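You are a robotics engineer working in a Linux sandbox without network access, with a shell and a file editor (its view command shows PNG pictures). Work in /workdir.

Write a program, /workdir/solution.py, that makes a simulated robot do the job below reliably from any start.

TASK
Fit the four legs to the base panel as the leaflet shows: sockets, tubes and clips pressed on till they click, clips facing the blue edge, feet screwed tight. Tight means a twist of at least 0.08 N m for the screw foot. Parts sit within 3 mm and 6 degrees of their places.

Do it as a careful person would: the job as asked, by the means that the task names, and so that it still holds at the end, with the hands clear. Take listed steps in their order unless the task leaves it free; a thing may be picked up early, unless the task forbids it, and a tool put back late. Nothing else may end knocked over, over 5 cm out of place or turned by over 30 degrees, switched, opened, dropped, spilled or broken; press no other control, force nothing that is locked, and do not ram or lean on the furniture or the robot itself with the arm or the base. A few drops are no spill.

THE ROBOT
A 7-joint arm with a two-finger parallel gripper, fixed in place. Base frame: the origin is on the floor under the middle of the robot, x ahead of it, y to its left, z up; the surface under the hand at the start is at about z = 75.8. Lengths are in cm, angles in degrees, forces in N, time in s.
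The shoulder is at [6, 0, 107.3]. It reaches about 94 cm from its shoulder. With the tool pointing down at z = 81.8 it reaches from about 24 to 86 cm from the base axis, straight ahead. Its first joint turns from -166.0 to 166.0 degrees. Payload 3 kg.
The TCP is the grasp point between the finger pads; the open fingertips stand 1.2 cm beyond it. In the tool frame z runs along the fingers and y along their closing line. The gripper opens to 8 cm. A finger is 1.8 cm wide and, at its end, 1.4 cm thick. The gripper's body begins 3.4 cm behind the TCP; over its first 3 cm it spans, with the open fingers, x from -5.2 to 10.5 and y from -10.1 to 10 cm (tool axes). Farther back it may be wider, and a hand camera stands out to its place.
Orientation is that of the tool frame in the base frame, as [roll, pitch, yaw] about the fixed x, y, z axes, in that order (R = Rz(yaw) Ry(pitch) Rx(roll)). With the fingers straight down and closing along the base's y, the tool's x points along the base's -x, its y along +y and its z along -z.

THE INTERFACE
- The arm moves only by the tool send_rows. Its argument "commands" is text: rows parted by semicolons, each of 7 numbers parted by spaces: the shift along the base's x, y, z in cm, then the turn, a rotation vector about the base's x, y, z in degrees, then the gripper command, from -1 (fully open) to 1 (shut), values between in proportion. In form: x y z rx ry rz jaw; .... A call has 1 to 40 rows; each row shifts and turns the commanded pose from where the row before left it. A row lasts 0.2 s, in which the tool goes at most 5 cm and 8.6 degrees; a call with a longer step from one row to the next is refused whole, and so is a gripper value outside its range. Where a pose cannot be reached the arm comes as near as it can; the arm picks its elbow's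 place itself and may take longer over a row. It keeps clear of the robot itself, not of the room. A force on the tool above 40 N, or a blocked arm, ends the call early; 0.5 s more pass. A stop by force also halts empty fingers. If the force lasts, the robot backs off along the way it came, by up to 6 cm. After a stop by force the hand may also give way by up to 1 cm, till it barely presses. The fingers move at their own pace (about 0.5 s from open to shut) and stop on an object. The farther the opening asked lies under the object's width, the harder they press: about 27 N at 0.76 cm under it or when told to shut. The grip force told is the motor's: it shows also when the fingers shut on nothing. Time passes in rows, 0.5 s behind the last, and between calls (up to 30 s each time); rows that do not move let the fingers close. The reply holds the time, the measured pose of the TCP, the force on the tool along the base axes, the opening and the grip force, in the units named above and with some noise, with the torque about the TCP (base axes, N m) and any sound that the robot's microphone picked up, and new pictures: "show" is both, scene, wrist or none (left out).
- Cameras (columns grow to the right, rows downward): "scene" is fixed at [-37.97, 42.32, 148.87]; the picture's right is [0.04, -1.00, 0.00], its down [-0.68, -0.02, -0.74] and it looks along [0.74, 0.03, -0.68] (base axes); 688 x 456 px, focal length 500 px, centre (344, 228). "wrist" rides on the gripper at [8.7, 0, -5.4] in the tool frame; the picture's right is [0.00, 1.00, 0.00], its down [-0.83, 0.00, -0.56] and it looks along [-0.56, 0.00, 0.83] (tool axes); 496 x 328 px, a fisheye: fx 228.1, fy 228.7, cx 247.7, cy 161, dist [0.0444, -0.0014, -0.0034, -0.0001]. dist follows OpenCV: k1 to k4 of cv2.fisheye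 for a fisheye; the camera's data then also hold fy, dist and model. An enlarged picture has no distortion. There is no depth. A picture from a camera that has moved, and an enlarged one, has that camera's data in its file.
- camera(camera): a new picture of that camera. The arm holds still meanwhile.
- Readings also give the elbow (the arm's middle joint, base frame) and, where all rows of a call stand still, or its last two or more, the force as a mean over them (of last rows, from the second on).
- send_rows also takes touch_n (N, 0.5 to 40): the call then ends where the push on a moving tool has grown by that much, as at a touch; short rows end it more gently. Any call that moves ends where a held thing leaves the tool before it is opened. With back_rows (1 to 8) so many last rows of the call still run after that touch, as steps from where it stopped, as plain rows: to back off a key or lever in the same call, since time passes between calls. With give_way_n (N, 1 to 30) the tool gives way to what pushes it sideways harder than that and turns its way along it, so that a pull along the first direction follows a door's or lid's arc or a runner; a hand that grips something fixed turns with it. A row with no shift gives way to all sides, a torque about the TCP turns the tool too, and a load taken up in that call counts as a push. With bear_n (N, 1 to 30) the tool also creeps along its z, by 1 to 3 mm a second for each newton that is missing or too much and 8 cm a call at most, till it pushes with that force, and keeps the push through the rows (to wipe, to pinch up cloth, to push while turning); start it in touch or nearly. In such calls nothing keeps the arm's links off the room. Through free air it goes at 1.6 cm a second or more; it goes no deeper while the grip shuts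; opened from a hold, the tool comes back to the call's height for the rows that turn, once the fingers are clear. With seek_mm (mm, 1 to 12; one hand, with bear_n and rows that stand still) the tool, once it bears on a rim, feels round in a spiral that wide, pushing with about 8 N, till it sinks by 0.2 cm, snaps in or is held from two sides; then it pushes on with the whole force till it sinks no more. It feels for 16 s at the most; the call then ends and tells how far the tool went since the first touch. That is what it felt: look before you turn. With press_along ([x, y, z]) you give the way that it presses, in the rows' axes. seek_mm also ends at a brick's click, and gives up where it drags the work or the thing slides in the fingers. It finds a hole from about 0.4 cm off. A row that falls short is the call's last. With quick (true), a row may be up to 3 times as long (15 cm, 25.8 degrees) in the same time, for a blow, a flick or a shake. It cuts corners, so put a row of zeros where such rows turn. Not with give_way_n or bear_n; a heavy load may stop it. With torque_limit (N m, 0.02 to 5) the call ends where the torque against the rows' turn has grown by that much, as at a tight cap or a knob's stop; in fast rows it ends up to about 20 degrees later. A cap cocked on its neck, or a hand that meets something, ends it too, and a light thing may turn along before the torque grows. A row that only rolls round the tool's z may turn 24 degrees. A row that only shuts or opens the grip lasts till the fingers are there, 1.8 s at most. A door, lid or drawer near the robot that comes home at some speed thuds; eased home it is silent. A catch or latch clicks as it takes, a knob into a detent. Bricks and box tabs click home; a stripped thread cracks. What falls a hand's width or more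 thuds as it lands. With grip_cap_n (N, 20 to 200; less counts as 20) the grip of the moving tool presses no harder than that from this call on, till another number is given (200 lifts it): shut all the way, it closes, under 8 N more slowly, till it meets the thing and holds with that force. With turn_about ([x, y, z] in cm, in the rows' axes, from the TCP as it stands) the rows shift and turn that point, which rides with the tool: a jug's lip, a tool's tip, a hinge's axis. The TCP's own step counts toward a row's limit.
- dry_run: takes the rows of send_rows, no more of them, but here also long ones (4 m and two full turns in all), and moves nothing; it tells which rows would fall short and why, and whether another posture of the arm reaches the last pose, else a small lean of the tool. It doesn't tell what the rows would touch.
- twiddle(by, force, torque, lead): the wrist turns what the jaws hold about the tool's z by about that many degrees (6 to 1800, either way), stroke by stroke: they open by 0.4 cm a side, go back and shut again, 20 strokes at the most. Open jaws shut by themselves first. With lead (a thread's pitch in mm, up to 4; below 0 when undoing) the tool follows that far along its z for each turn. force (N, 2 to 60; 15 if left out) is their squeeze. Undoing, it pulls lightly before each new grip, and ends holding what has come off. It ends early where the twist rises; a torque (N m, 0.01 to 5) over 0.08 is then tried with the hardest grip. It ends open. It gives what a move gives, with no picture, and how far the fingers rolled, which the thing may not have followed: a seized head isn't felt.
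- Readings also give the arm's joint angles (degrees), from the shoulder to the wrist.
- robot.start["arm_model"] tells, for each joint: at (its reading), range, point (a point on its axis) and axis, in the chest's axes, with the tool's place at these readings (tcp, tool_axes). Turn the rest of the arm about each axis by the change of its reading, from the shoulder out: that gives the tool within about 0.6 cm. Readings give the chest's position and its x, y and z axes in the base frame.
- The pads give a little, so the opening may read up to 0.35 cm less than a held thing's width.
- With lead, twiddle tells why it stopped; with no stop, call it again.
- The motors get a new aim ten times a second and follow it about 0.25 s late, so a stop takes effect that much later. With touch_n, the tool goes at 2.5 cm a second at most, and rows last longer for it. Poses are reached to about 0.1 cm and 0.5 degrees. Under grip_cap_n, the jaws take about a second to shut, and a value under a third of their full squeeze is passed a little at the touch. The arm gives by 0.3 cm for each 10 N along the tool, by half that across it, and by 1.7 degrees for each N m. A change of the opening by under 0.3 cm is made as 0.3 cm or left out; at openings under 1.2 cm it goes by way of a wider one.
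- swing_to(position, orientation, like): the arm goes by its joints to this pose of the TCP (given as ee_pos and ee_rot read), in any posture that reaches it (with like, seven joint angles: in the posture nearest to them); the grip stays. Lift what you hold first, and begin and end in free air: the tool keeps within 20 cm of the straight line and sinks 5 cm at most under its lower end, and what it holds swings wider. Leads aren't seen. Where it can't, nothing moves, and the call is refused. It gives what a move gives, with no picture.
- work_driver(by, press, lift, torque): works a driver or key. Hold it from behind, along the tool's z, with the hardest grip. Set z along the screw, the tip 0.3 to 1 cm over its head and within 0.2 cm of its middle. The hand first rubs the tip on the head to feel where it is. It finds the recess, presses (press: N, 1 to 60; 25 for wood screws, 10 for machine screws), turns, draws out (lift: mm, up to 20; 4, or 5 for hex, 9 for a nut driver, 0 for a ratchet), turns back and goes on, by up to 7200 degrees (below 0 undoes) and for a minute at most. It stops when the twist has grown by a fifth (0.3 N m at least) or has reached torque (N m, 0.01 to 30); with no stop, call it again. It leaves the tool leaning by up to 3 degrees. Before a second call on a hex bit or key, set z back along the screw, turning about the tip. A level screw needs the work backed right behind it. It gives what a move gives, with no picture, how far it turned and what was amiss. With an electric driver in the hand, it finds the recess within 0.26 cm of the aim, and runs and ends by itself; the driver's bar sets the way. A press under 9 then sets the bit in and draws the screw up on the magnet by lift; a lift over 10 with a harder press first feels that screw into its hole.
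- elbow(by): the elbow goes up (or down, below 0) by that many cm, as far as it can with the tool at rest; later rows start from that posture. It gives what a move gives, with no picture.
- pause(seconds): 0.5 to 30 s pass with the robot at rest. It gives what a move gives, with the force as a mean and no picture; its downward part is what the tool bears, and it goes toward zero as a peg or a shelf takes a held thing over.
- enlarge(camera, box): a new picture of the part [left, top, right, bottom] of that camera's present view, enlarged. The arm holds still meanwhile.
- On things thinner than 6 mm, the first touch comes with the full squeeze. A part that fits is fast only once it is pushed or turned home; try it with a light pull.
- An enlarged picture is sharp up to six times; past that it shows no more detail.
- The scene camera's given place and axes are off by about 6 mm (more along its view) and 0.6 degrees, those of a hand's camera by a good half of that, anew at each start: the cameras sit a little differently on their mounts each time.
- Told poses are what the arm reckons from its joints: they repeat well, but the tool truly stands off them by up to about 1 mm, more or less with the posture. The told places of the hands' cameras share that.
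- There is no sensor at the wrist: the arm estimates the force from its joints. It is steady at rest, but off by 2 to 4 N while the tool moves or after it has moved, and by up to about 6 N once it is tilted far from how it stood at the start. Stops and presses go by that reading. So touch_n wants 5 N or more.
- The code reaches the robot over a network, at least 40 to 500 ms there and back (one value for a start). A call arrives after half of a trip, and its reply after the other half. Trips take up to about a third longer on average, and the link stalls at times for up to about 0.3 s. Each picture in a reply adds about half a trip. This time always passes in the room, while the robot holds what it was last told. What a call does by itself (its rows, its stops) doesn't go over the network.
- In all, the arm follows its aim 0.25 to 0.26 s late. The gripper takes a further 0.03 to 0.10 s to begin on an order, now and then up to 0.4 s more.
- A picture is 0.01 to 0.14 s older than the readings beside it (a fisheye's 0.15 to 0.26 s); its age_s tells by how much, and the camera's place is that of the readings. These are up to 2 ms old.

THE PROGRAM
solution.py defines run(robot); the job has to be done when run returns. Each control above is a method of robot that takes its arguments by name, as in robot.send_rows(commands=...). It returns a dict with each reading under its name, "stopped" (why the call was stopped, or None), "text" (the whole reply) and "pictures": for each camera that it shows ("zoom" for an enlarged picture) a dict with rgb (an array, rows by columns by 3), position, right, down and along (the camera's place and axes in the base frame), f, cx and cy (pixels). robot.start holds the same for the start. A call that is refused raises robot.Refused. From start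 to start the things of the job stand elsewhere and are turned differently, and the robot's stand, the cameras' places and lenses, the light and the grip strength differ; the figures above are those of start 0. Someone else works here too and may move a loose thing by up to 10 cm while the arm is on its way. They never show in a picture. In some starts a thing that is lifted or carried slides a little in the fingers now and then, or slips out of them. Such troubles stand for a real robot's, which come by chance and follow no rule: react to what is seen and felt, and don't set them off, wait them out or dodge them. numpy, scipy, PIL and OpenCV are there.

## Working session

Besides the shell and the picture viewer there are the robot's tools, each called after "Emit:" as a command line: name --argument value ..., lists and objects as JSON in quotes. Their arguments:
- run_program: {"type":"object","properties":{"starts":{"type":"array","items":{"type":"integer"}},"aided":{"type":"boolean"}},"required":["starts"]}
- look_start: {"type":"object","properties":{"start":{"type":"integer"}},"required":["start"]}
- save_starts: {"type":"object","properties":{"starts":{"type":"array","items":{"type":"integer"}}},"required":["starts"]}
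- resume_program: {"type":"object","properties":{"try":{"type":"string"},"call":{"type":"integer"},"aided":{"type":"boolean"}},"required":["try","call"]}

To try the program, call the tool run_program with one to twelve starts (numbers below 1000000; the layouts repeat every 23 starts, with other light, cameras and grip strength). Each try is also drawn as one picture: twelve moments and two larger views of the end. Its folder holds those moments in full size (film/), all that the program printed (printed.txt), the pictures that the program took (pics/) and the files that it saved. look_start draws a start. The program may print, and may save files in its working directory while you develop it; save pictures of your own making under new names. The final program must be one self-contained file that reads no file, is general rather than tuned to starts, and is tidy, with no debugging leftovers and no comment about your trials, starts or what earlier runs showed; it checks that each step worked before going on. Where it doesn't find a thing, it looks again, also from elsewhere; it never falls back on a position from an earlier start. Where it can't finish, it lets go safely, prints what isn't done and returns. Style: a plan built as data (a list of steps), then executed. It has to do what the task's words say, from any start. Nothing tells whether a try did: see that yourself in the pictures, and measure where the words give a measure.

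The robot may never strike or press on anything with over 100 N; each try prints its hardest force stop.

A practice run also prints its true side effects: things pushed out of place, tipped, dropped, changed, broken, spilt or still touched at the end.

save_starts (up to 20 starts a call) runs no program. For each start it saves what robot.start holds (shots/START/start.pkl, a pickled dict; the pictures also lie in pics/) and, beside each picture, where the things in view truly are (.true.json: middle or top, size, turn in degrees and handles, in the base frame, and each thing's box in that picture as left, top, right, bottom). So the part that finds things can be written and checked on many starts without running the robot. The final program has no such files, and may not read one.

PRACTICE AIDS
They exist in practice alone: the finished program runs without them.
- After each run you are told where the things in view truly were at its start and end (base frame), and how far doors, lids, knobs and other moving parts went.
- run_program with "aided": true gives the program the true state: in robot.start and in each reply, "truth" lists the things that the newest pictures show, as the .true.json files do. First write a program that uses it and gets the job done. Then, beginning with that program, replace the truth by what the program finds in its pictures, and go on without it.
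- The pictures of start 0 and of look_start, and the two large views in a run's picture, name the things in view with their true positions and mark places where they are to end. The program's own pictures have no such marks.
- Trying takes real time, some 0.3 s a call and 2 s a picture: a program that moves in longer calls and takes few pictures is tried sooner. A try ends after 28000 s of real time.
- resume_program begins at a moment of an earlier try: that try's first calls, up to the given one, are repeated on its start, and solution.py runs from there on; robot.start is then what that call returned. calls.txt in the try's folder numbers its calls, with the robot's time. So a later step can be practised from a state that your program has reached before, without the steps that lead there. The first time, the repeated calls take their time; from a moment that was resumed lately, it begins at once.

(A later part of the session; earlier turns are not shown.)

```bash
cd /workdir; cat src/60_plan.py
```

```text
# ---------------------------------------------------------------- planning grips

DOWN = pose(rotation=np.diag([-1.0, 1.0, -1.0]))
APPROACH, LIFT = 6.0, 3.5
ARM_MARGIN = 0.8
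TOO_DEAR = 16.0
MAKESHIFT = 6.0


@dataclass(eq=False)
class Grip:
    """The tool's pose in a part's frame. Grips of one `kind` differ by a symmetry of the part."""
    pose: np.ndarray
    width: float
    cost: float = 0.0
    kind: tuple = None
    for_fitting: bool = True


def grip_at(height, way, tilt, back=0.0, aside=0.0):
    """The hand comes from the heading `way`, tilted from the part's axis with its camera on top."""
    return shift(z=height) @ turn(Z, way) @ shift(back, aside) @ turn(Y, tilt) @ DOWN


def along_axis(at, roll):
    """The hand comes from the x of a frame and closes along its z."""
    return at @ turn(Y, 90) @ turn(Z, roll) @ DOWN


def both_ways(tilts):
    return sorted({sign * tilt for tilt in tilts for sign in (1, -1)})


def socket_grips():
    """On the collar; for one that has fallen over also from aside, across the plate, and by its ends."""
    for way, tilt, back in itertools.product(range(0, 360, 15), (-30, -15, 0, 15, 25, 35, 45), (0, 0.6)):
        on_ribs = (0, 0.5, 5, 6, 5, 0.5)[way % 90 // 15]
        cost = on_ribs + (tilt / 30) ** 2 + 5 * back + 0.3 * (tilt < 0)
        yield Grip(grip_at(3.25, way, tilt, back), 4.1, cost, (way % 90, tilt, back))
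    for way, tilt, back in itertools.product(range(0, 360, 90), range(-180, 180, 10), both_ways((0, 1.0, 2.0))):
        yield Grip(grip_at(1.3, way, tilt, back), 5.6, MAKESHIFT + abs(back), ("plate", tilt, back), False)
        if 45 < abs(tilt) < 125 and not back:
            yield Grip(grip_at(3.1, way, tilt), 4.1, MAKESHIFT, ("collar", tilt), False)
    for way, out, slant, roll in itertools.product(range(0, 360, 90), (1.75, 2.3), (-25, 0, 25), (90, -90)):
        tool = along_axis(turn(Z, way) @ shift(out, 0, 2.5) @ turn(Z, slant), roll)
        yield Grip(tool, SOCKET_HEIGHT - PEG_LENGTH, MAKESHIFT + out - 1.75, ("ends", out, slant, roll), False)


def tube_grips():
    tilts = both_ways((0, 20, 35, 45, 55, 65, 78, 90, 102, 115, 125, 135))
    for height, way, tilt, back in itertools.product(
            (0.6, 1.3, 2.5, 4.0, 5.5, 7.0, 8.2, 9.2, 10.2, 10.9), range(0, 360, 10), tilts, (0, 0.6)):
        cost = ((abs(tilt) - 60) / 45) ** 2 + 0.15 * abs(height - 9) + 2 * back + 0.6 * (tilt < 0)
        fitting = not back and (4 <= height < 10.5 and 40 < tilt < 110 or 9 < height < 10.5 and -80 < tilt < 40)
        yield Grip(grip_at(height, way, tilt, back * np.sign(tilt)), 3.1, cost + 2 * (abs(height - 5.75) > 5),
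                   (height, tilt, back), fitting)


def clip_grips():
    """Across the ring, from plate to gap, across the plate; for one that has fallen over also from below."""
    for place, way, roll in itertools.product((70, 110, 150, 180, 210, 250, 290), range(0, 360, 20), (90, -90)):
        at = pose(1.85 * heading(place) + CLIP_HEIGHT / 2 * Z) @ turn(Z, way)
        yield Grip(along_axis(at, roll), CLIP_HEIGHT, MAKESHIFT, ("faces", place, way, roll), False)
    for tilt in (-75, -60, -45, -30, 0, 20, 35, 42, 50, 60, 70, 85):
        cost, height = min(((tilt - 50) / 40) ** 2, MAKESHIFT), 1.8 if abs(tilt) < 55 else 1.5
        choices = [(way, back, 0, 4.08, abs((way + 90) % 180 - 90) / 20 + back)
                   for way in (160, 170, 180, 190, 200, 340, 0, 20) for back in (0, 0.5, 0.9)]
        choices += [(way, back, aside, 4.77, 0.5 + back)
                    for way, aside in ((90, 0.615), (270, -0.615)) for back in (0.3, 0.7, 1.0, 1.4)]
        choices += [(180, 2.8, 0, 4.6, 4.0), (0, -2.8, 0, 4.6, 4.0)]
        choices += [(way, back, 0, 4.08, MAKESHIFT) for way in (30, 150, 210, 330) for back in (0, 0.9)]
        for way, back, aside, width, extra in choices:
            tool = grip_at(height, way, tilt, back, aside)
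            fitting = tilt >= 35 and 80 < way < 280 and extra < MAKESHIFT
            yield Grip(tool, width, cost + extra, (way, tilt, back), fitting)
            yield Grip(turned_over(CLIP) @ tool, width, cost + extra, ("below", way, tilt, back), False)


def foot_grips():
    """On the disc; for one that has fallen over also on the stem or the neck."""
    for way, tilt, back in itertools.product(range(0, 360, 10), both_ways((0, 15, 25, 35, 45, 55, 67, 80)), (0, 0.6)):
        cost = min((tilt / 20) ** 2, 3 + abs(tilt) / 40) + 5 * back + 0.3 * (tilt < 0)
        yield Grip(grip_at(4.7, way, tilt, back), 5.3, cost, (tilt, back), not back)
    for way, tilt in itertools.product(range(0, 360, 10), both_ways((90, 105, 112, 120, 130, 150, 180))):
        yield Grip(grip_at(0.95, way, tilt), 2.0, MAKESHIFT, ("stem", tilt), False)
        if abs(tilt) < 125:
            yield Grip(grip_at(2.6, way, tilt), 3.16, MAKESHIFT, ("neck", tilt), False)


GRIPS = {SOCKET: list(socket_grips()), TUBE: list(tube_grips()), CLIP: list(clip_grips()), FOOT: list(foot_grips())}


@dataclass(eq=False)
class Plan:
    """How a part is taken or let go: the tool's path from outside, and the posture at its end."""
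    cost: float
    part: Thing
    grip: Grip
    joints: np.ndarray
    opening: float
    path: list

    @property
    def tool(self):
        return self.path[-1]


@dataclass(eq=False)
class Move:
    """How a part is taken, the pose in which it is let go, and that in which it comes to rest."""
    cost: float
    pick: Plan
    release: Thing
    stage: Thing


def between(start, end, spacing=1.5):
    """Poses along a straight shift."""
    offset = end[:3, 3] - start[:3, 3]
    return [moved(start, share * offset) for share in np.linspace(0, 1, int(np.linalg.norm(offset) / spacing) + 2)]


def releases(stage):
    """Poses, with costs, in which a part may be let go: at rest on its stage, or aslant so that it tips into place."""
    parts, costs, rest = [stage], [0.0], apply(stage.pose, stage.shape.skin)
    for axis, tip in itertools.product((X, Y), (13, -13, 26, -26)):
        if abs(stage.pose[2, :3] @ axis) < 0.1 and not stage.stands_tall:
            aslant = stage.pose @ turn(axis, tip)
            points = apply(aslant, stage.shape.skin)
            lowest = points[:, 2].argmin()
            parts.append(replace(stage, pose=moved(aslant, np.append(rest[lowest, :2], stage.base) - points[lowest])))
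            costs.append(abs(tip) / 4)
    return parts, costs


def within_sense(tools):
    """Which tool poses keep the hand off the table and do not point upward."""
    corners = np.array([[x, y, -3.4] for x in (-2, 2) for y in (-10, 10)]
                       + [[-5, 0, -4.3], [11, 0, -4.5], [0, 2.5, 1.2], [0, -2.5, 1.2]])
    return ((tools[:, 2, :3] @ corners.T).min(1) + tools[:, 2, 3] > TABLE_Z) & (tools[:, 2, 2] < 0.25)


class Planner:
    def __init__(self, chain):
        self.chain = chain
        self.tried = []

    def was_tried(self, tools):
        """How often each of the tool poses, or one like it, has been tried in this step."""
        return sum((np.linalg.norm((tools - tool)[:, :3] * [3, 3, 3, 1], axis=(1, 2)) < 2 for tool in self.tried),
                   np.zeros(len(tools)))

    def judge(self, part, grip, joints, things, rise):
        """Cost and opening for going in open and out with the part, or the other way round."""
        tool = part.pose @ grip.pose
        backs, ups = between(tool, tool @ shift(z=-APPROACH)), between(tool, moved(tool, rise * Z))
        shut = Body(self.chain, grip.width + 0.5)
        if gap_to([part], apply(tool, shut.points)) < 0.1 or shut.hand_gap(things, tool, 0.2) < 0.15:
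            return None
        gap = min(shut.hand_gap(things, ups, 1.5), shut.arm_gap(things, joints) - ARM_MARGIN)
        if gap < 0.15:
            return None
        verdicts = []
        for play in (2.0, 1.2, 0.7):
            opening = min(grip.width + play, 8)
            least = min(gap, Body(self.chain, opening).hand_gap(things, backs, 1.5))
            verdicts.append((0.6 / play ** 2 + 0.6 / least - 0.55 if least > 0.15 else np.inf, opening))
            if least >= gap:
                break
        for line in (backs, ups) if min(verdicts)[0] < np.inf else ():
            postures = self.chain.follow(joints, [line[len(line) // 2], line[-1]])
            if postures is None or shut.arm_gap(things, postures) < ARM_MARGIN:
                return None
        return min(verdicts) if min(verdicts)[0] < np.inf else None

    def plans(self, parts, grips, things, rise=LIFT, costs=0.0, skip=lambda part, grip: False, limit=TOO_DEAR):
        """Ways to take, or to set down, one of the parts with one of the grips; the best come first."""
        if not parts or not grips:
            return
        tools = (np.array([part.pose for part in parts])[:, None] @ np.array([grip.pose for grip in grips]))
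        costs = (np.reshape(costs, (-1, 1)) + [grip.cost for grip in grips] + (6 * tools[..., 2, 1]) ** 2).ravel()
        tools = tools.reshape(-1, 4, 4)
        costs += 4 * self.was_tried(tools)
        usable = np.nonzero(within_sense(tools) & (costs < limit))[0]
        order, waiting = usable[np.argsort(costs[usable], kind="stable")], []

        def pair(index):
            return parts[index // len(grips)], grips[index % len(grips)]

        while len(order) or waiting:
            if len(order) and (not waiting or costs[order[0]] < waiting[0][0]):
                batch, order = [index for index in order[:150] if not skip(*pair(index))], order[150:]
                for index, joints, strain in zip(batch, *self.chain.reach(tools[batch])):
                    if (cost := costs[index] + min(strain, 4 + strain / 4)) < limit:
                        heapq.heappush(waiting, (cost, index, joints, None))
                continue
            cost, index, joints, opening = heapq.heappop(waiting)
            part, grip = pair(index)
            if skip(part, grip):
                continue
            if opening is not None:
                yield Plan(cost, part, grip, joints, opening, [tools[index] @ shift(z=-APPROACH), tools[index]])
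            elif verdict := self.judge(part, grip, joints, [thing for thing in things if thing is not part], rise):
                if cost + verdict[0] < limit:
                    heapq.heappush(waiting, (cost + verdict[0], index, joints, verdict[1]))

    def shoves(self, tube, grips, things):
        """Ways to roll a lying tube off its neighbour between the fingertips and then to grip it."""
        others = [thing for thing in things if thing is not tube]
        across = unit(np.cross(tube.pose[:3, 2], Z))
        rolled = [replace(tube, pose=moved(tube.pose, way * across)) for way in (1.3, -1.3, 2.1, -2.1)]
        rolled = [part for part in rolled if gap_to(others, apply(part.pose, TUBE.skin)) > 0.5]
        for plan in self.plans(rolled, grips, others, costs=4.0):
            body = Body(self.chain, plan.opening)
            shallow = moved(plan.tool, (tube.middle[2] + 0.55 - apply(plan.tool, body.points)[:, 2].min()) * Z)
            start = moved(shallow, tube.middle - plan.part.middle)
            path = [start @ shift(z=1.5 - APPROACH), start, shallow, plan.tool]
            swept = [tool for ends in zip(path, path[1:]) for tool in between(*ends, 0.7)]
            if body.hand_gap(others, swept) > 0.15 and self.chain.follow(plan.joints, path[::-1]) is not None:
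                yield replace(plan, part=tube, path=path)

    def nudges(self, part, step, things):
        """Ways to push a part by a step with the shut fingers."""
        body, way = Body(self.chain, 0), unit(step)
        others, skin = [thing for thing in things if thing is not part], apply(part.pose, part.shape.skin)
        starts = []
        for level in (part.base + 0.5, part.base + 2.1):
            points = skin[skin[:, 2] > level + 0.4]
            if starts or not len(points):
                break
            ahead = points @ way
            contact = points[ahead < ahead.min() + 0.8].mean(0)
            for tilt, roll, aside in itertools.product(
                    (0, 25, -25, 45, -45, 60, -60), range(0, 360, 20), (0, 0.6, -0.6)):
                start = pose(contact + aside * np.cross(Z, way)) @ grip_at(0, bearing(way) + roll, tilt)
                tips = apply(start, body.points[body.points[:, 2] > -1])
                start = moved(start, (level - tips[:, 2].min()) * Z + (ahead.min() - 0.6 - max(tips @ way)) * way)
                if body.hand_gap(things, start, 0.3) > 0.2 and not self.was_tried(start[None]).any():
                    starts.append(start)
        for start, joints, strain in zip(starts, *self.chain.reach(starts)) if starts else ():
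            end = moved(start, step + 0.6 * way)
            path = [start @ shift(z=-APPROACH), start, end, end @ shift(z=-APPROACH)]
            down, onward = between(*path[:2]), between(*path[1:3], 0.7) + between(*path[2:])
            if strain < MAKESHIFT and body.hand_gap(things, down) > 0.2 and body.hand_gap(others, onward) > 0.2:
                lines = [self.chain.follow(joints, line) for line in (down[::-2], onward[::3])]
                if all(line is not None and body.arm_gap(others, line) > ARM_MARGIN for line in lines):
                    yield Plan(strain, part, None, joints, 0, path[:3])

    def picks(self, part, grips, things, skip=lambda part, grip: False):
        """Ways to take a part, with a shove only if there is none without."""
        plain = False
        for plan in self.plans([part], grips, things, skip=skip):
            plain = True
            yield plan
        if not plain and part.shape is TUBE and abs(part.pose[2, 2]) < 0.1:
            level = [grip for grip in grips if abs((part.pose @ grip.pose)[2, 1]) < 0.1]
            yield from (plan for plan in self.shoves(part, level, things) if not skip(part, plan.grip))

    @staticmethod
    def priced(search, grips, most):
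        """The grips of the kinds that a search comes up with, each at the cost of its best plan."""
        best = {}
        for plan in search(lambda part, grip: grip.kind in best):
            best[plan.grip.kind] = plan
            if len(best) >= most:
                break
        return [replace(grip, cost=best[grip.kind].cost) for grip in grips if grip.kind in best], best

    def fitting_grips(self, goal, things, rise):
        """The grips with which a part can be brought to its seat."""
        grips = [grip for grip in GRIPS[goal.shape] if grip.for_fitting]
        return self.priced(lambda skip: self.plans([goal], grips, things, rise, skip=skip), grips, 50)[0]

    def placings(self, stage, grips, things, skip=lambda part, grip: False):
        parts, costs = releases(stage)
        return self.plans(parts, grips, things, costs=costs, skip=skip, limit=2 * TOO_DEAR)

    def regrips(self, finals, stages, costs, things):
        """The best way to take a part from each stage in turn."""
        served = set()
        for plan in self.plans(stages, finals, things, costs=costs, skip=lambda stage, grip: stage in served,
                               limit=1.5 * TOO_DEAR):
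            served.add(plan.part)
            yield plan

    def staging(self, part, finals, stages, costs, things):
        """The best way to set a part down where one of the final grips can take it, or None."""
        grips = [replace(grip, cost=grip.cost / 3) for grip in GRIPS[part.shape]]
        firsts, picks = self.priced(lambda skip: self.picks(part, grips, things, skip), grips, 60)
        poses = np.reshape([grip.pose for grip in firsts], (-1, 4, 4))
        ways = [tuple(stage.pose[2].round(2)) for stage in stages]
        possible = {way: any(within_sense(release.pose @ poses).any() for release in releases(stage)[0])
                    for way, stage in dict(zip(ways, stages)).items()}
        costs = np.where([possible[way] for way in ways], costs, np.inf)
        others, moves = [thing for thing in things if thing is not part], []
        for regrip in self.regrips(finals, stages, costs, others):
            if place := next(self.placings(regrip.part, firsts, others), None):
                moves.append(Move(regrip.cost + place.cost, picks[place.grip.kind], place.part, regrip.part))
            if len(moves) >= 6:
                break
        return min(moves, key=lambda move: move.cost, default=None)

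    def feeding_grips(self, finals, stages, costs, things):
        """The grips with which a part can be set down where one of the final grips can take it."""
        served = [plan.part for plan in itertools.islice(self.regrips(finals, stages, costs, things), 12)]
        grips = [replace(grip, cost=grip.cost / 3) for grip in GRIPS[served[0].shape]] if served else []

        def search(skip):
            return (plan for stage in served for plan in self.placings(stage, grips, things, skip))

        return self.priced(search, grips, 150)[0]
```

```bash
cd /workdir; cat src/35_find.py
```

```text
# ---------------------------------------------------------------- finding things

COUNTS = {SOCKET: 4, TUBE: 4, CLIP: 2, FOOT: 4, BLOCK: 2}
TILE = 4.4
CONVINCING, CERTAIN = 0.42, 0.65

# The ranges of lightness and warmth, against the table's, that go with each shade.
SHADES = {"black": ((-9, -0.45), (-9, 0.25)), "grey": ((-9, -0.4), (-9, 0.25)),
          "white": ((-0.45, 9), (-9, 0.25)), "wood": ((-9, 9), (0.25, 9))}

# The ways in which a thing can rest: a tilt, the headings to try with it, and how unusual it is.
RESTS = {
    SOCKET: [(turn(Y, 0), range(0, 90, 10), 0), (turn(Y, 180), range(0, 90, 10), 0.12),
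             (turn(Y, 107), range(0, 360, 15), 0.1)],
    TUBE: [(turn(Y, 0), [0], 0.03), (turn(Y, 90), range(0, 180, 4), 0)],
    CLIP: [(turn(Y, 0), range(0, 360, 9), 0), (turn(Y, -90), range(0, 180, 10), 0.12),
           (turn(Y, 90), range(0, 180, 10), 0.12), (turn(Y, 5.5) @ turn(X, 90), range(0, 360, 12), 0.12)],
    FOOT: [(turn(Y, 0), [0], 0), (turn(Y, 180), [0], 0.05), (turn(Y, 67.5), range(0, 360, 10), 0)],
    BLOCK: [(turn(Y, 0), range(0, 180, 2), 0)]}


@lru_cache(maxsize=None)
def rests(shape):
    """For each way of resting, its poses with the middle over the origin and the base at z = 0."""
    ways = []
    for tilt, headings, oddness in RESTS[shape]:
        offset = -apply(tilt, shape.middle)
        offset[2] = -apply(tilt, shape.skin)[:, 2].min()
        ways.append((np.array([turn(Z, degrees) @ moved(tilt, offset) for degrees in headings]), oddness))
    return ways


@lru_cache(maxsize=None)
def sketch(shape, direction):
    """A thinned outline as seen from afar: points, tangents, whether signed, and weights."""
    points, tangents, contour = outline(shape, shape.middle + 38 * unit(direction))
    weights = np.where(contour, 1.0, 0.0 if shape.shade == "black" else 0.7)
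    kept = np.nonzero(weights)[0]
    kept = kept[::len(kept) // 60 + 1]
    return points[kept], tangents[kept], contour[kept] & (shape.shade == "black"), weights[kept]


def scan(shape, poses, views, shifts):
    """Tries poses with shifts; gives the thing whose outline lies best on the views' edges."""
    middle = apply(poses[0], shape.middle)
    totals, counts = np.zeros((len(poses), len(shifts)), np.float32), np.full(len(poses), 25.0)
    for view in views:
        maps = view.edge_maps
        offsets = np.round(view.project(middle + shifts) - view.project(middle)).astype(np.int32)
        offsets = offsets[:, 0] + offsets[:, 1] * maps.shape[2]
        directions = np.round(7 * unit(apply(inverse(poses), [view.eye])[:, 0] - shape.middle))
        for index, placed in enumerate(poses):
            points, tangents, signed, weights = sketch(shape, tuple(directions[index]))
            points, tangents = apply(placed, points), tangents @ placed[:3, :3].T
            pixels, seen = view.project(points), view.shows(points)
            along = view.project(points + 0.05 * tangents) - pixels
            bins = np.round(np.arctan2(along[:, 0], -along[:, 1]) * 8 / np.pi).astype(int) % 16
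            cells = np.ravel_multi_index((np.where(signed, bins, 16 + bins % 8)[seen],
                                          *np.round(pixels[seen, ::-1]).astype(int).T), maps.shape)
            totals[index] += weights[seen].astype(np.float32) @ maps.take(cells[:, None] + offsets, mode="clip")
            counts[index] += weights[seen].sum()
    scores = totals / counts[:, None] / 255
    index, spot = np.unravel_index(scores.argmax(), scores.shape)
    return Thing(shape, moved(poses[index], shifts[spot]), float(scores[index, spot]))


def has_its_colour(thing, views, others=()):
    samples = []
    for view in views:
        points = apply(thing.pose, thing.shape.skin)
        points = points[view.shows(points) & ~hidden(points, view.eye, [thing, *others])]
        ring = thing.middle + rim(np.linalg.norm(thing.shape.bounds.half) + 0.5, 0)[:, :3]
        ring = ring[view.shows(ring)]
        if len(points) > 20 and len(ring) > 10:
            inside, around = (sample(view.log_rgb, view.project(group)[None])[0] for group in (points, ring))
            reflected = 0.35 * max(np.median(warmth(around)) - view.neutral, 0)
            samples.append([np.median(inside[:, 0]) - np.percentile(around[:, 0], 70),
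                            np.median(warmth(inside)) - view.neutral - reflected])
    return bool(samples) and all(
        low < value < high for value, (low, high) in zip(np.median(samples, axis=0), SHADES[thing.shape.shade]))


def best_views(views, point, count=3):
    """The views that show the surroundings of a point best."""
    patch = point + [[0, 0, 0], [3, 3, 0], [3, -3, 0], [-3, 3, 0], [-3, -3, 0]]
    worth = [view.shows(patch).sum() - angle_between(view.eye - point, Z) / 60 for view in views]
    return [views[index] for index in np.argsort(worth)[::-1][:count] if worth[index] > 1.3]


def could_show(shape, views, point):
    """A quick test of whether a thing's colour and some edges are to be seen around a point."""
    patch = point + 0.25 * np.stack(np.meshgrid(range(-13, 14), range(-13, 14), [0]), -1)[:, :, 0]
    pixels = views[0].project(patch)
    colour = sample(views[0].log_rgb, pixels)
    tone = warmth(colour) - views[0].neutral
    if shape.shade == "wood":
        return np.mean(tone > 0.25) > 0.25
    edges = views[0].strength(np.linalg.norm(sample(views[0].gradient, pixels), axis=-1)) > 0.5
    dark = colour[..., 0] < np.percentile(views[0].log_rgb[::8, ::8, 0], 70) - 0.5
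    return edges.sum() > 15 and ((tone < 0.3) & ~dark if shape.shade == "white" else (tone < 0.42) & dark).sum() > 25


def distinct(things, apart):
    """The best of the things that lie at about the same place."""
    kept = []
    for thing in sorted(things, key=lambda thing: -thing.score):
        if all(np.linalg.norm(thing.middle - other.middle) > apart for other in kept):
            kept.append(thing)
    return kept


class Bench:
    """What is known to stand on the table."""

    def __init__(self, panel):
        self.panel = Thing(PANEL, panel, fitted=True)
        self.things = [self.panel, Thing(WALLS, panel, fitted=True)]

    def all_of(self, shape):
        return [thing for thing in self.things if thing.shape is shape]

    def besides(self, thing):
        return [other for other in self.things if other is not thing]

    def missing(self, shape):
        return COUNTS[shape] - len(self.all_of(shape))

    def levels(self, shape, point, margin):
        """The heights at which a part may rest near a point: table, panel, block or a block's hole."""
        low = np.append(point[:2], TABLE_Z + 0.9)
        levels = [TABLE_Z] if self.panel.distance(low) > -0.85 else []
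        if self.panel.distance(low) < margin:
            levels.append(PANEL_Z)
        if any(block.distance(low) < margin for block in self.all_of(BLOCK)) and shape is not BLOCK:
            levels.append(TABLE_Z + BLOCK_HEIGHT)
            if shape in (TUBE, FOOT):
                levels.append(TABLE_Z + BLOCK_HEIGHT - STEM_LENGTH)
        return levels

    def square(self, half):
        """Level shifts that fill a square lying like the panel."""
        ticks = (-half, half + 0.1)
        return Grid(pose(rotation=self.panel.pose[:3, :3]), ticks, ticks, 0.2).points(0).reshape(-1, 3)

    def tiles(self):
        grid = Grid(self.panel.pose, (TABLE_X[0] + 1, TABLE_X[1]), (TABLE_Y[0] + 1, TABLE_Y[1]), TILE)
        points = grid.points(TABLE_Z).reshape(-1, 3)
        free = np.hypot(points[:, 0], points[:, 1]) < 102
        for leaflet in self.all_of(LEAFLET):
            free &= leaflet.distance(points) > 0.5
        return points[free]

    def find_leaflet(self, views):
        guesses = []
        for u, v in itertools.product(np.arange(18, 46, 4), np.arange(-32, 33, 4)):
            base = self.panel.pose @ shift(u, v, TABLE_Z - PANEL_Z)
            poses = np.array([base @ turn(Z, degrees) for degrees in np.arange(-24, 24.1, 1.0)])
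            guesses.append(scan(LEAFLET, poses, best_views(views, apply(base, (3, -13, 6)), 2), self.square(2)))
        fits = [fit(replace(guess, pose=guess.pose @ shift(y=y)), views, freedom=(1.5, 1.5, 0.1, 0.3, 0.3, 5))
                for guess in distinct(guesses, 1)[:6] for y in (-1, 0, 1)]
        best = max(fits, key=lambda thing: thing.score)
        if best.score > CONVINCING:
            self.things.append(best)

    def refine(self, thing, views):
        """The thing fitted as lying on a level, or freely if that suits the views much better."""
        others = self.besides(thing)
        base = thing.base
        level = min(self.levels(thing.shape, thing.middle, 0.5), key=lambda z: abs(z - base))
        flat = fit(replace(thing, pose=moved(thing.pose, (level - base) * Z)), views, others)
        free = fit(thing, views, others, (1.5, 1.5, 0.5, 8, 8, 30))
        plausible = len(views) > 1 and -0.3 < free.base - TABLE_Z and abs(free.base - base) < 1.0
        return free if plausible and free.score > flat.score + 0.1 else flat

    def has_room_for(self, thing):
        u, v, _ = apply(inverse(self.panel.pose), thing.middle)
        if not (TABLE_X[0] < u < TABLE_X[1] and TABLE_Y[0] + 1 < v < TABLE_Y[1] - 1):
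            return False
        points = apply(thing.pose, thing.shape.skin)
        return all(np.mean(other.distance(points) < -0.15) < 0.04 and other.distance(thing.middle) > -0.15
                   and (other.shape in (PANEL, WALLS, LEAFLET, BLOCK) or thing.shape is BLOCK
                        or np.linalg.norm(other.middle - thing.middle) > 2.2)
                   for other in self.besides(thing) if not (thing.stands_tall and other.shape is BLOCK))

    def search(self, views, shapes):
        """Adds the missing things of these shapes that the views show."""
        tiles = [(point, best_views(views, point + 2.5 * Z)) for point in self.tiles()]
        found = []
        for shape in shapes:
            if self.missing(shape) <= 0:
                continue
            likely = [(point, seen) for point, seen in tiles if seen and could_show(shape, seen, point + 2.5 * Z)]
            for poses, oddness in rests(shape):
                guesses = [scan(shape, moved(poses, np.append(point[:2], level)), seen, self.square(TILE / 2))
                           for point, seen in likely for level in self.levels(shape, point, TILE / 2)]
                guesses = [guess for guess in guesses if guess.score > 0.28 and self.has_room_for(guess) and any(
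                    abs(level - guess.base) < 0.1 for level in self.levels(shape, guess.middle, 0.5))]
                for guess in distinct(guesses, 1.1)[:4 * self.missing(shape) + 4]:
                    seen = best_views(views, guess.middle, 4)
                    thing = self.refine(guess, seen)
                    if thing.score - oddness > (CONVINCING if has_its_colour(thing, seen, self.things) else CERTAIN):
                        found.append((thing.score - oddness, thing))
        for _, thing in sorted(found, key=lambda entry: -entry[0]):
            if self.missing(thing.shape) > 0 and self.has_room_for(thing):
                self.things.append(thing)

    def seat_of(self, shape, leg):
        return Thing(shape, self.panel.pose @ pose(LEG_PLACES[leg] + SEATS[shape].home * Z))

    def is_on_leg(self, part):
        return np.linalg.norm((apply(self.panel.pose, LEG_PLACES) - part.middle)[:, :2], axis=1).min() < 1.5

    def search_seats(self, views):
        """Adds the missing parts that have dropped into a seat."""
        for shape, leg in itertools.product(SEATS, range(len(LEG_PLACES))):
            seat = self.seat_of(shape, leg)
            seen = best_views(views, seat.middle, 4)
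            if seen and self.missing(shape) > 0 and all(
                    np.linalg.norm(other.middle - seat.middle) > 2.2 for other in self.all_of(shape)):
                loose = moved(seat.pose, (SEATS[shape].entered - 0.5) * Z)
                poses = np.array([loose @ turn(Z, degrees) for degrees in RESTS[shape][0][1]])
                thing = fit(scan(shape, poses, seen, self.square(0.6)), seen, self.things, (0.5, 0.5, 0.4, 6, 6, 10))
                if thing.score > CONVINCING and has_its_colour(thing, seen, self.things):
                    self.things.append(thing)

    def take_stock(self, views):
        """Brings the loose things up to date and looks for what is missing."""
        for thing in [thing for thing in self.things if thing.shape in COUNTS and not thing.fitted]:
            seen = [view for view in best_views(views, thing.middle, 4)
                    if Trace(thing, view, self.besides(thing), 0.1).share > 0.6]
            if seen:
                again = self.refine(thing, seen)
                if again.score > max(CONVINCING, 0.7 * min(thing.score, 0.8)):
                    thing.pose = again.pose
                else:
                    self.things.remove(thing)
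        if not self.all_of(LEAFLET):
            self.find_leaflet(views)
        self.search(views, [BLOCK])
        self.search(views, SEATS)
        self.search_seats(views)

    def pushes(self, part, shoulder):
        """Shifts along its level that give a part room and keep it in reach, the shortest first."""
        farthest = max(np.linalg.norm((part.middle - shoulder)[:2]) - 1, 80)
        others, skin = self.besides(part), apply(part.pose, part.shape.skin)
        low, high = skin[skin[:, 2] > part.base + 0.5], skin[skin[:, 2] > part.base + 1.6]
        least = min(gap_to(others, low), 0.4) - 0.25
        for length, way in itertools.product((3, 5, 8, 12), range(0, 360, 12)):
            step = length * heading(way)
            u, v, _ = apply(inverse(self.panel.pose), part.middle + step)
            levels = np.array(self.levels(part.shape, part.middle + step, -0.5))
            if (TABLE_X[0] + 6 < u and abs(v) < TABLE_Y[1] - 6 and any(abs(levels - part.base) < 0.4)
                    and np.linalg.norm((part.middle + step - shoulder)[:2]) < farthest
                    and gap_to(others, high + step) > 1.4
                    and gap_to(others, low + np.linspace(0, step, length + 1)[:, None]) > least):
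                yield step
```

```bash
cd /workdir; sed -n 266,292p runs/036_start71/log.txt | cut -c1-200; sed -n 338,366p runs/036_start71/log.txt | cut -c1-200; sed -n 725,737p runs/036_start68/log.txt | cut -c1-200; sed -n 46p runs/036_start68/log.txt; grep -n '^stock' runs/036_start68/log.txt | head -2
```

```text
see_again 218 [-0.16  0.02  0.02] score 0.74 
vote tube 218 0.00 -1.00 up 0.0 
take tube [64.02 -8.85 75.54] (4.0, 78, 0) cost 9.44 open 4.30 path 4
    219 send_ 400.10 [72.8, -10.19, 85.25] [171.3, 25.2, -25.2] F [0.2, 2.2, 0.3] w 4.26 q    
    220 swing 402.50 [63.22, -8.62, 81.89] [179.9, 12.2, -15.7] F [0.0, -0.3, 1.2] w 4.26 q [-11, 32, 2, 110, 0, 49, -173] dq 1.7  
    221 send_ 404.00 [63.26, -8.62, 81.82] [179.8, 11.8, -15.3] F [-0.3, -0.4, 1.8] w 4.26 q    
    222 picture [64.  -8.8 75.5] 8.00
see_again 222 [ 0.01  0.01 -0.01] score 0.75 
    223 send_ 406.10 [63.26, -8.64, 81.81] [-179.6, 12.1, -15.7] F [-0.5, -0.5, 1.5] w 4.26 q    
    224 send_ 410.30 [62.37, -8.31, 77.5] [179.9, 12.2, -15.8] F [0.1, 2.4, 2.3] w 4.26 q   {'touch_n': 9} 
    225 send_ 413.10 [61.78, -10.38, 77.43] [179.8, 11.8, -15.3] F [-0.3, 1.5, 1.7] w 4.26 q   {'touch_n': 9} 
    226 send_ 415.80 [61.82, -10.37, 75.48] [-179.9, 11.7, -15.5] F [-0.4, 1.0, 1.4] w 4.26 q   {'touch_n': 9} 
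    227 send_ 417.10 [61.78, -10.41, 75.53] [-179.9, 11.7, -15.5] F [0.1, 1.6, 1.4] w 4.26 q    
    228 send_ 418.40 [61.76, -10.42, 75.58] [-179.8, 12.1, -15.5] F [-0.2, 1.8, 1.4] w 3.04 q    
    229 send_ 420.40 [61.73, -10.44, 79.04] [-179.8, 12.0, -15.5] F [-0.1, 0.5, 0.0] w 3.04 q    
took w 3.04
    230 swing 423.30 [61.67, -4.15, 84.73] [165.3, 10.0, -60.9] F [0.2, 1.4, 0.8] w 0.00 q [-5, 29, 1, 111, 0, 58, -124] dq 62.1  stopped: the held thing left the tool
!! press on the rear right tube: the part slipped out of the fingers
recover
    231 send_ 424.70 [61.62, -4.25, 84.65] [165.3, 10.0, -60.9] F [0.4, 1.9, 0.6] w 7.98 q    
    232 swing 429.40 [62.48, -3.03, 97.96] [-176.3, -9.7, 148.5] F [0.4, 0.8, 0.4] w 7.98 q [-2, 14, -2, 112, 2, 64, 27] dq 1.8  
    233 send_ 430.50 [62.48, -3.04, 97.96] [-176.3, -9.7, 148.5] F [0.5, 0.8, 0.5] w 7.98 q    
    234 picture [61.7 -4.2 75.8] 19
    235 swing 433.10 [62.79, -7.42, 97.75] [171.2, -11.7, -176.5] F [-0.9, -0.6, 2.3] w 7.98 q [-10, 17, 0, 108, 6, 69, -15] dq 0.2  
    236 send_ 434.10 [62.77, -7.43, 97.76] [171.3, -11.7, -176.6] F [-0.8, -0.6, 2.4] w 7.98 q    
    237 picture [61.7 -4.2 75.8] 19
stock [0, 0, 0, 0, 0] l0.91 b0.80 b0.77 f0.81 f0.81 f0.78 c0.74 t0.74 c0.73 t0.69 f0.65 t0.75 T 494.32
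see_again 273 [-0.03  0.06 -0.02] score 0.82 
vote tube 273 0.00 -1.00 up -0.0 
take tube [-4.12 55.58 75.51] (7.0, 90, 0) cost 2.46 open 5.10 path 2
    274 send_ 507.00 [5.88, 43.97, 88.38] [144.2, 11.4, -104.2] F [-0.0, 2.4, 1.3] w 5.14 q    
    275 swing 509.00 [1.87, 48.82, 85.09] [161.0, 2.1, -87.3] F [0.4, 0.3, 2.2] w 5.14 q [86, 14, 6, 138, 36, 31, -32] dq 3.3  
    276 swing 510.90 [-3.77, 54.39, 81.52] [-179.9, -0.1, -74.4] F [0.0, -1.6, 1.2] w 5.14 q [101, 26, -1, 126, 0, 28, -6] dq 0.9  
    277 send_ 512.40 [-3.78, 54.4, 81.52] [-179.9, -0.1, -73.9] F [0.2, -1.1, 0.7] w 5.14 q    
    278 picture [-4.1 55.6 75.5] 8.00
see_again 278 [ 0.06 -0.06  0.01] score 0.84 
    279 send_ 514.40 [-3.7, 54.38, 81.53] [179.7, -0.4, -73.9] F [-0.3, -0.2, 1.1] w 5.14 q    
    280 send_ 518.30 [-3.76, 54.2, 75.55] [-179.9, -0.3, -73.9] F [-0.4, -0.8, 0.8] w 5.14 q   {'touch_n': 9} 
    281 send_ 519.70 [-3.7, 54.29, 75.53] [-179.9, -0.3, -74.4] F [-0.7, -0.9, 0.8] w 5.14 q    
    282 send_ 521.50 [-3.69, 54.29, 75.53] [-179.9, -0.2, -74.4] F [-0.7, -0.9, 0.8] w 3.04 q    
    283 send_ 523.50 [-3.67, 54.25, 78.99] [-179.9, -0.3, -74.4] F [0.3, 0.2, 0.9] w 3.04 q    
took w 3.04
    284 swing 525.20 [-3.71, 54.16, 84.0] [-179.9, -0.3, -74.4] F [-0.7, -0.4, 0.0] w 3.04 q [100, 22, 0, 127, -1, 31, -5] dq 0.5  
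    285 swing 527.10 [4.37, 49.59, 89.37] [-178.8, -23.2, -69.0] F [1.6, -0.7, 2.3] w 0.00 q [96, 18, -2, 121, -8, 64, -12] dq 28.8  stopped: the held thing left the tool
!! press on the front left tube: the part slipped out of the fingers
recover
    286 send_ 528.50 [4.1, 49.54, 89.19] [-178.9, -23.2, -68.7] F [-0.5, -1.0, 1.2] w 7.99 q    heard: thud
    287 swing 530.20 [0.91, 50.85, 97.77] [-170.8, -11.8, -93.9] F [-0.5, -1.1, 1.2] w 7.99 q [99, 7, -1, 122, -7, 65, 15] dq 1.1  
    288 send_ 531.30 [0.92, 50.81, 97.76] [-170.8, -11.9, -93.8] F [-0.5, -0.9, 1.4] w 7.99 q    
    289 picture [ 4.4 49.6 75.8] 19
    290 swing 533.90 [5.38, 50.26, 98.03] [177.0, -9.2, -58.9] F [-2.3, 0.1, 0.4] w 7.99 q [93, 4, -1, 126, -2, 59, -28] dq 1.2  
    291 send_ 534.90 [5.35, 50.25, 98.04] [177.0, -9.2, -59.0] F [-2.5, -0.0, 0.1] w 7.99 q    
    292 picture [ 4.4 49.6 75.8] 19
    293 swing 539.10 [34.64, 49.87, 100.57] [177.6, -14.1, -88.2] F [-0.5, 0.9, 1.6] w 7.99 q [62, 16, 0, 105, -5, 72, -28] dq 1.0  
    294 swing 541.10 [60.99, 31.0, 102.34] [178.2, -19.1, -118.3] F [-0.1, -0.5, 1.4] w 7.99 q [32, 28, 0, 84, -8, 86, -28] dq 0.9  
    295 swing 542.90 [72.7, -1.41, 103.34] [179.8, -24.3, -150.0] F [0.2, 0.4, 1.8] w 7.99 q [3, 40, -1, 63, -10, 99, -28] dq 0.3  
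== foot 3 T 1311.64
NUDGE foot [87.88 26.61 76.65] False
!! put in the front right foot: no foot can be gripped
recover
    582 send_ 1419.10 [33.11, 47.0, 95.92] [179.7, 0.8, -93.7] F [0.0, -0.6, -4.0] w 7.99 q    
    583 swing 1421.50 [32.57, 48.03, 97.96] [-177.6, -9.2, -151.3] F [0.0, -1.2, -2.7] w 7.99 q [59, 11, 2, 117, 3, 61, 30] dq 1.4  
    584 send_ 1422.70 [32.59, 48.02, 97.97] [-177.6, -9.2, -151.1] F [0.1, -1.2, -2.7] w 7.99 q    
    585 picture [33.  47.2 75.8] 19
    586 swing 1425.90 [34.03, 47.17, 98.02] [177.4, -9.5, -88.9] F [-1.6, 0.6, -3.4] w 7.99 q [58, 11, 2, 116, -3, 62, -29] dq 2.0  
    587 send_ 1427.10 [34.03, 47.18, 98.02] [177.4, -9.5, -89.1] F [-1.5, 0.6, -3.5] w 7.99 q    
    588 picture [33.  47.2 75.8] 19
stock [0, 0, 0, 0, 0] l0.90 b0.91 b0.76 f0.71 T 1330.58
== foot 3 T 1330.58
== socket 0 T 205.32
45:stock [0, 0, 0, 0, 0] l0.90 b0.91 b0.76 t0.91 t0.88 t0.87 t0.87 f0.82 f0.82 f0.81 c0.81 c0.78 s0.71 f0.71 s0.70 s0.70 s0.69 T 205.32
736:stock [0, 0, 0, 0, 0] l0.90 b0.91 b0.76 f0.71 T 1330.58
```

```bash
cd /workdir; cat src/40_arm.py; grep -n -E 'OVER_TABLE|TABLE_X|TABLE_Y|WALLS|BLOCK|STEM_LENGTH' src/10_shapes.py
```

```text
# ---------------------------------------------------------------- the arm as a model

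# Balls round the forearm and the wrist: link, place (back, aside and out from the wrist's middle), radius.
ARM_BALLS = np.array([(4, 0, 0, 0, 6.5), (4, 0, 8, 0, 5.5), (4, 8, 7.5, 0, 5.0), (4, 16, 4, 0, 6.0),
                      (4, 24, 0, 0, 7.0), (4, 32, 0, 0, 7.0), (5, 0, 0, 4.4, 5.8)])

MAST_BEARING = 115   # seen from the shoulder, the wrist stays short of this, for the mast on the robot's stand


class Chain:
    """Kinematics for many postures at once."""

    def __init__(self, start):
        model = start["arm_model"]
        chest = pose(start["chest position"], np.array(start["chest axes"], float).T)
        self.at = np.array(model["at"], float)
        self.low, self.high = np.array(model["range"], float).T
        self.points = apply(chest, model["point"])
        self.axes = unit(np.array(model["axis"], float) @ chest[:3, :3].T)
        self.tool = chest @ pose(model["tcp"], Rotation.from_matrix(np.array(model["tool_axes"]).T).as_matrix())
        self.shoulder = self.points[1]
        self.crosses = np.array([np.cross(np.eye(3), axis) for axis in self.axes])
        wrist, forearm, across = self.points[5], self.axes[4], self.axes[5]
        outward = unit(np.cross(np.cross(self.axes[6], self.points[6] - wrist), self.axes[6]))
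        self.centres = np.array([wrist - back * forearm + side * across + out * outward
                                 for _, back, side, out, _ in ARM_BALLS])

    def links(self, joints):
        """How each link has moved from the model's posture."""
        angles = np.radians(np.atleast_2d(joints) - self.at)[..., None, None]
        own = np.tile(np.eye(4), angles.shape[:2] + (1, 1))
        own[..., :3, :3] += np.sin(angles) * self.crosses + (1 - np.cos(angles)) * (self.crosses @ self.crosses)
        own[..., :3, 3] = self.points - (own[..., :3, :3] @ self.points[..., None])[..., 0]
        for index in range(1, 7):
            own[:, index] = own[:, index - 1] @ own[:, index]
        return own

    def tool_at(self, joints):
        return self.links(joints)[:, 6] @ self.tool

    def balls_at(self, joints):
        return apply(self.links(joints)[:, ARM_BALLS[:, 0].astype(int)], self.centres[:, None])[:, :, 0]

    def error_and_jacobian(self, joints, targets):
        """Both with turns weighted as shifts of a point 20 cm out."""
        links = self.links(joints)
        tool = links[:, 6] @ self.tool
        axes = (links[..., :3, :3] @ self.axes[..., None])[..., 0]
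        points = (links[..., :3, :3] @ self.points[..., None])[..., 0] + links[..., :3, 3]
        jacobian = np.concatenate([np.cross(axes, tool[:, None, :3, 3] - points), 20 * axes], -1)
        rotation = Rotation.from_matrix(targets[:, :3, :3] @ tool[:, :3, :3].transpose(0, 2, 1))
        error = np.hstack([targets[:, :3, 3] - tool[:, :3, 3], 20 * rotation.as_rotvec()])
        return error, jacobian.transpose(0, 2, 1)

    def strain(self, joints):
        """How awkward a posture is (a twisted arm, joints near their ends), and its slope."""
        twist_weights = np.array([0, 0, 1 / 50, 0, 1 / 110, 0, 0]) ** 2
        over = np.maximum(joints - self.high + 25, 0) - np.maximum(self.low + 25 - joints, 0)
        return ((twist_weights * joints ** 2 + (over / 16) ** 2).sum(-1),
                2 * twist_weights * joints + 2 * over / 16 ** 2)

    def solve(self, targets, seeds, rounds=40, relax=True):
        """Joint angles for tool poses, and whether they are met. `relax` also eases the posture."""
        joints = np.array(np.broadcast_to(seeds, (len(targets), 7)), float)
        low, high = self.low + 5, self.high - 5
        low[3] = 30.0
        for count in range(rounds):
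            error, jacobian = self.error_and_jacobian(joints, targets)
            error *= np.minimum(1, 14 / (np.linalg.norm(error, axis=1, keepdims=True) + 1e-9))
            ease = np.zeros_like(joints)
            if relax and count < rounds - 8:
                ease = -np.clip(4.0 * self.strain(joints)[1], -0.08, 0.08)
            wanted = error - (jacobian @ ease[..., None])[..., 0]
            normal = jacobian @ jacobian.transpose(0, 2, 1) + (4.0 if count < rounds - 12 else 0.3) * np.eye(6)
            step = ease + (jacobian.transpose(0, 2, 1) @ np.linalg.solve(normal, wanted[..., None]))[..., 0]
            joints += np.clip(np.degrees(step), -20, 20)
            joints[:, :6] = np.clip(joints[:, :6], low[:6], high[:6])
            if relax:
                middle = (low[6] + high[6]) / 2
                joints[:, 6] = (joints[:, 6] - middle + 180) % 360 - 180 + middle
        error, _ = self.error_and_jacobian(joints, targets)
        return joints, (np.linalg.norm(error, axis=1) < 0.05) & (joints[:, 6] > low[6]) & (joints[:, 6] < high[6])

    def reach(self, targets):
        """The easiest posture for each tool pose, and its strain (infinite if out of reach)."""
        targets = np.reshape(targets, (-1, 4, 4))
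        wrists = targets[:, :3, 3] - 20.7 * targets[:, :3, 2] - self.shoulder
        best, strain = np.zeros((len(targets), 7)), np.full(len(targets), np.inf)
        bearings = np.degrees(np.arctan2(wrists[:, 1], wrists[:, 0]))
        close = (np.linalg.norm(wrists, axis=1) < 81) & (np.abs(bearings) < MAST_BEARING)
        for roll in (0, 70, -70):
            todo = np.nonzero(close & (strain > 1.5))[0]
            if len(todo):
                seeds = np.tile([0.0, 25, 0, 95, roll, 55, 0], (len(todo), 1))
                seeds[:, 0] = bearings[todo]
                rest = self.tool_at(seeds)[:, :3, :3].transpose(0, 2, 1) @ targets[todo, :3, :3]
                seeds[:, 6] = np.degrees(np.arctan2(rest[:, 1, 0] - rest[:, 0, 1], rest[:, 0, 0] + rest[:, 1, 1]))
                joints, met = self.solve(targets[todo], seeds)
                value = np.where(met, self.strain(joints)[0] + (np.maximum(55 - joints[:, 3], 0) / 15) ** 2, np.inf)
                better = value < strain[todo]
                best[todo[better]], strain[todo[better]] = joints[better], value[better]
        return best, strain

    def follow(self, joints, targets):
        """The postures along a series of near tool poses, or None if one is not reached."""
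        postures = []
        for target in targets:
            solution, met = self.solve(target[None], joints, rounds=8, relax=False)
            if not met[0] or np.abs(solution[0] - joints).max() > 45:
                return None
            joints = solution[0]
            postures.append(joints)
        return np.array(postures)


def gap_to(things, points, radii=0.0, enough=3.0):
    """The least gap between points (or balls) and things, counted up to `enough`."""
    radii = np.broadcast_to(radii, points.shape[:-1]).ravel()
    points = points.reshape(-1, 3)
    least = enough
    for thing in things:
        reach = np.linalg.norm(thing.shape.bounds.half) + enough
        near = ((points - thing.middle) ** 2).sum(1) < (reach + radii) ** 2
        if near.any():
            least = min(least, (thing.distance(points[near]) - radii[near]).min())
    return least


class Body:
    """The hand at one opening, with its load, for tests of clearance."""

    skins = {}

    def __init__(self, chain, opening, load=None):
        key = round(opening, 1)
        if key not in self.skins:
            self.skins[key] = np.vstack([solid.skin(0.6) for solid in fingers(key, FINGER)]
                                        + [solid.skin(1.3) for solid in HAND_BODY[:3]]
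                                        + [solid.skin(1.8) for solid in HAND_BODY[3:]])
        self.chain, self.load, self.points = chain, load, self.skins[key]
        if load is not None:
            self.points = np.vstack([self.points, apply(load.pose, load.shape.skin)])

    def hand_gap(self, things, tools, enough=3.0):
        points = apply(np.reshape(tools, (-1, 4, 4)), self.points)
        from_column = np.hypot(*(points - self.chain.shoulder).T[:2]).min() - 13.0
        return min(points[..., 2].min() - TABLE_Z, from_column, gap_to(things, points, enough=enough))

    def arm_gap(self, things, joints, enough=3.0):
        balls, radii = self.chain.balls_at(joints), ARM_BALLS[:, 4]
        return min((balls[..., 2] - radii).min() - TABLE_Z, gap_to(things, balls, radii, enough))

    def gap(self, things, joints, enough=3.0):
        return min(self.arm_gap(things, joints, enough),
                   self.hand_gap(things, self.chain.tool_at(joints), enough))


class Router:
    """Finds ways between postures. If a table is given, the load stays over it."""

    def __init__(self, body, things, table=None):
        self.body, self.chain, self.things, self.table = body, body.chain, things, table
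        self.random = np.random.default_rng(0)

    def is_clear(self, ends, gaps, margin):
        """Whether the way between two postures keeps the margin, or gains it from ends that lack it."""
        tools = self.chain.tool_at(ends)
        length = np.linalg.norm(tools[1, :3, 3] - tools[0, :3, 3]) + 0.25 * np.abs(ends[1] - ends[0]).max()
        count = int(length / (0.5 + margin)) + 2
        for share in sorted(np.arange(1, count) / count, key=lambda value: abs(value - 0.5)):
            joints = ends[0] + share * (ends[1] - ends[0])
            gained = gaps * 0.8 - 0.1 + 0.04 * margin ** 2 * length * np.array([share, 1 - share])
            if self.table and self.table.distance(apply(self.chain.tool_at(joints)[0], self.body.load.middle)) > 0:
                return False
            if self.body.gap(self.things, joints) < min(margin, *gained):
                return False
        return True

    def stops(self, ends, samples):
        """Postures around both ends of a way and its middle: higher up, farther in or out, and at random."""
        seeds = np.vstack([ends, ends.mean(0)])
        tools = self.chain.tool_at(seeds)
        inward = unit((self.chain.shoulder - tools[:, :3, 3]) * [1, 1, 0])
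        steps = ((5, 0), (11, 0), (5, 7), (12, 10), (20, 3), (26, 16), (5, -7), (14, -12))
        targets = [moved(tools, up * Z + back * inward) for up, back in steps]
        for size in np.geomspace(1.5, 14, samples):
            step = size * self.random.normal([0, 0, 0.7, 0, 0, 0], [0.7, 0.7, 0.5, 0.025, 0.025, 0.025])
            targets.append(moved(tools @ twist(step * [0, 0, 0, 1, 1, 1]), step[:3]))
        joints, met = self.chain.solve(np.vstack(targets), np.tile(seeds, (len(targets), 1)), 16, relax=False)
        return joints[met]

    def route(self, start, goal, margin, samples):
        """Postures that lead from the start to the goal, or None."""
        postures = np.array([start, goal])
        gaps = np.array([self.body.gap(self.things, joints) for joints in postures])
        if self.is_clear(postures, gaps, margin):
            return postures
        stops = self.stops(postures, samples)
        room = np.array([self.body.gap(self.things, joints) for joints in stops])
        postures, gaps = np.vstack([postures, stops[room > margin]]), np.append(gaps, room[room > margin])
        places = self.chain.tool_at(postures)[:, :3, 3]
        lengths = np.linalg.norm(places - places[:, None], axis=-1)
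        lengths += 0.25 * np.abs(postures - postures[:, None]).max(-1)
        lengths += 4 + lengths ** 2 * samples / 1000
        lengths[0, 1] = lengths[1, 0] = np.inf
        passed = set()
        for _ in range(80 + 4 * samples):
            before = dijkstra(lengths, indices=1, return_predecessors=True)[1]
            if before[0] < 0:
                break
            way = [0]
            while way[-1] != 1:
                way.append(before[way[-1]])
            for first, second in zip(way, way[1:]):
                if (first, second) not in passed and not self.is_clear(
                        postures[[first, second]], gaps[[first, second]], margin):
                    lengths[first, second] = lengths[second, first] = np.inf
                    break
                passed.add((first, second))
            else:
                return postures[way]
        return None
106:FOOT_HEIGHT, STEM_LENGTH = 5.2, 2.6
107:BLOCK_HEIGHT = 3.2
138:    [cylinder(0.85, 0, 0.25), cylinder(1.0, 0.25, STEM_LENGTH), cylinder(1.58, STEM_LENGTH, 4.0),
140:    [rim(0.85, 0.03), rim(1.58, STEM_LENGTH + 0.03), rim(2.65, 4.0), rim(2.65, FOOT_HEIGHT - 0.1)],
141:    [(1.0, 0.3, STEM_LENGTH), (1.58, STEM_LENGTH, 4.0), (2.65, 4.0, FOOT_HEIGHT)], "black")
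147:BLOCK = Shape(
148:    "block", [Solid((-14, -3.3, 0), (14, 3.3, BLOCK_HEIGHT))],
149:    box_edges((-14, -3.3, 0), (14, 3.3, BLOCK_HEIGHT), 0.6), shade="wood")
168:TABLE_X, TABLE_Y = (-21.0, 54.0), (-65.0, 65.0)
169:OVER_TABLE = Shape("table", [Solid((TABLE_X[0], TABLE_Y[0], -10), (TABLE_X[1], TABLE_Y[1], 100))])
170:WALLS = Shape("walls", [Solid((55, -150, -80), (80, 150, 150)), Solid((-150, -110, -80), (80, -74, 150))])
```

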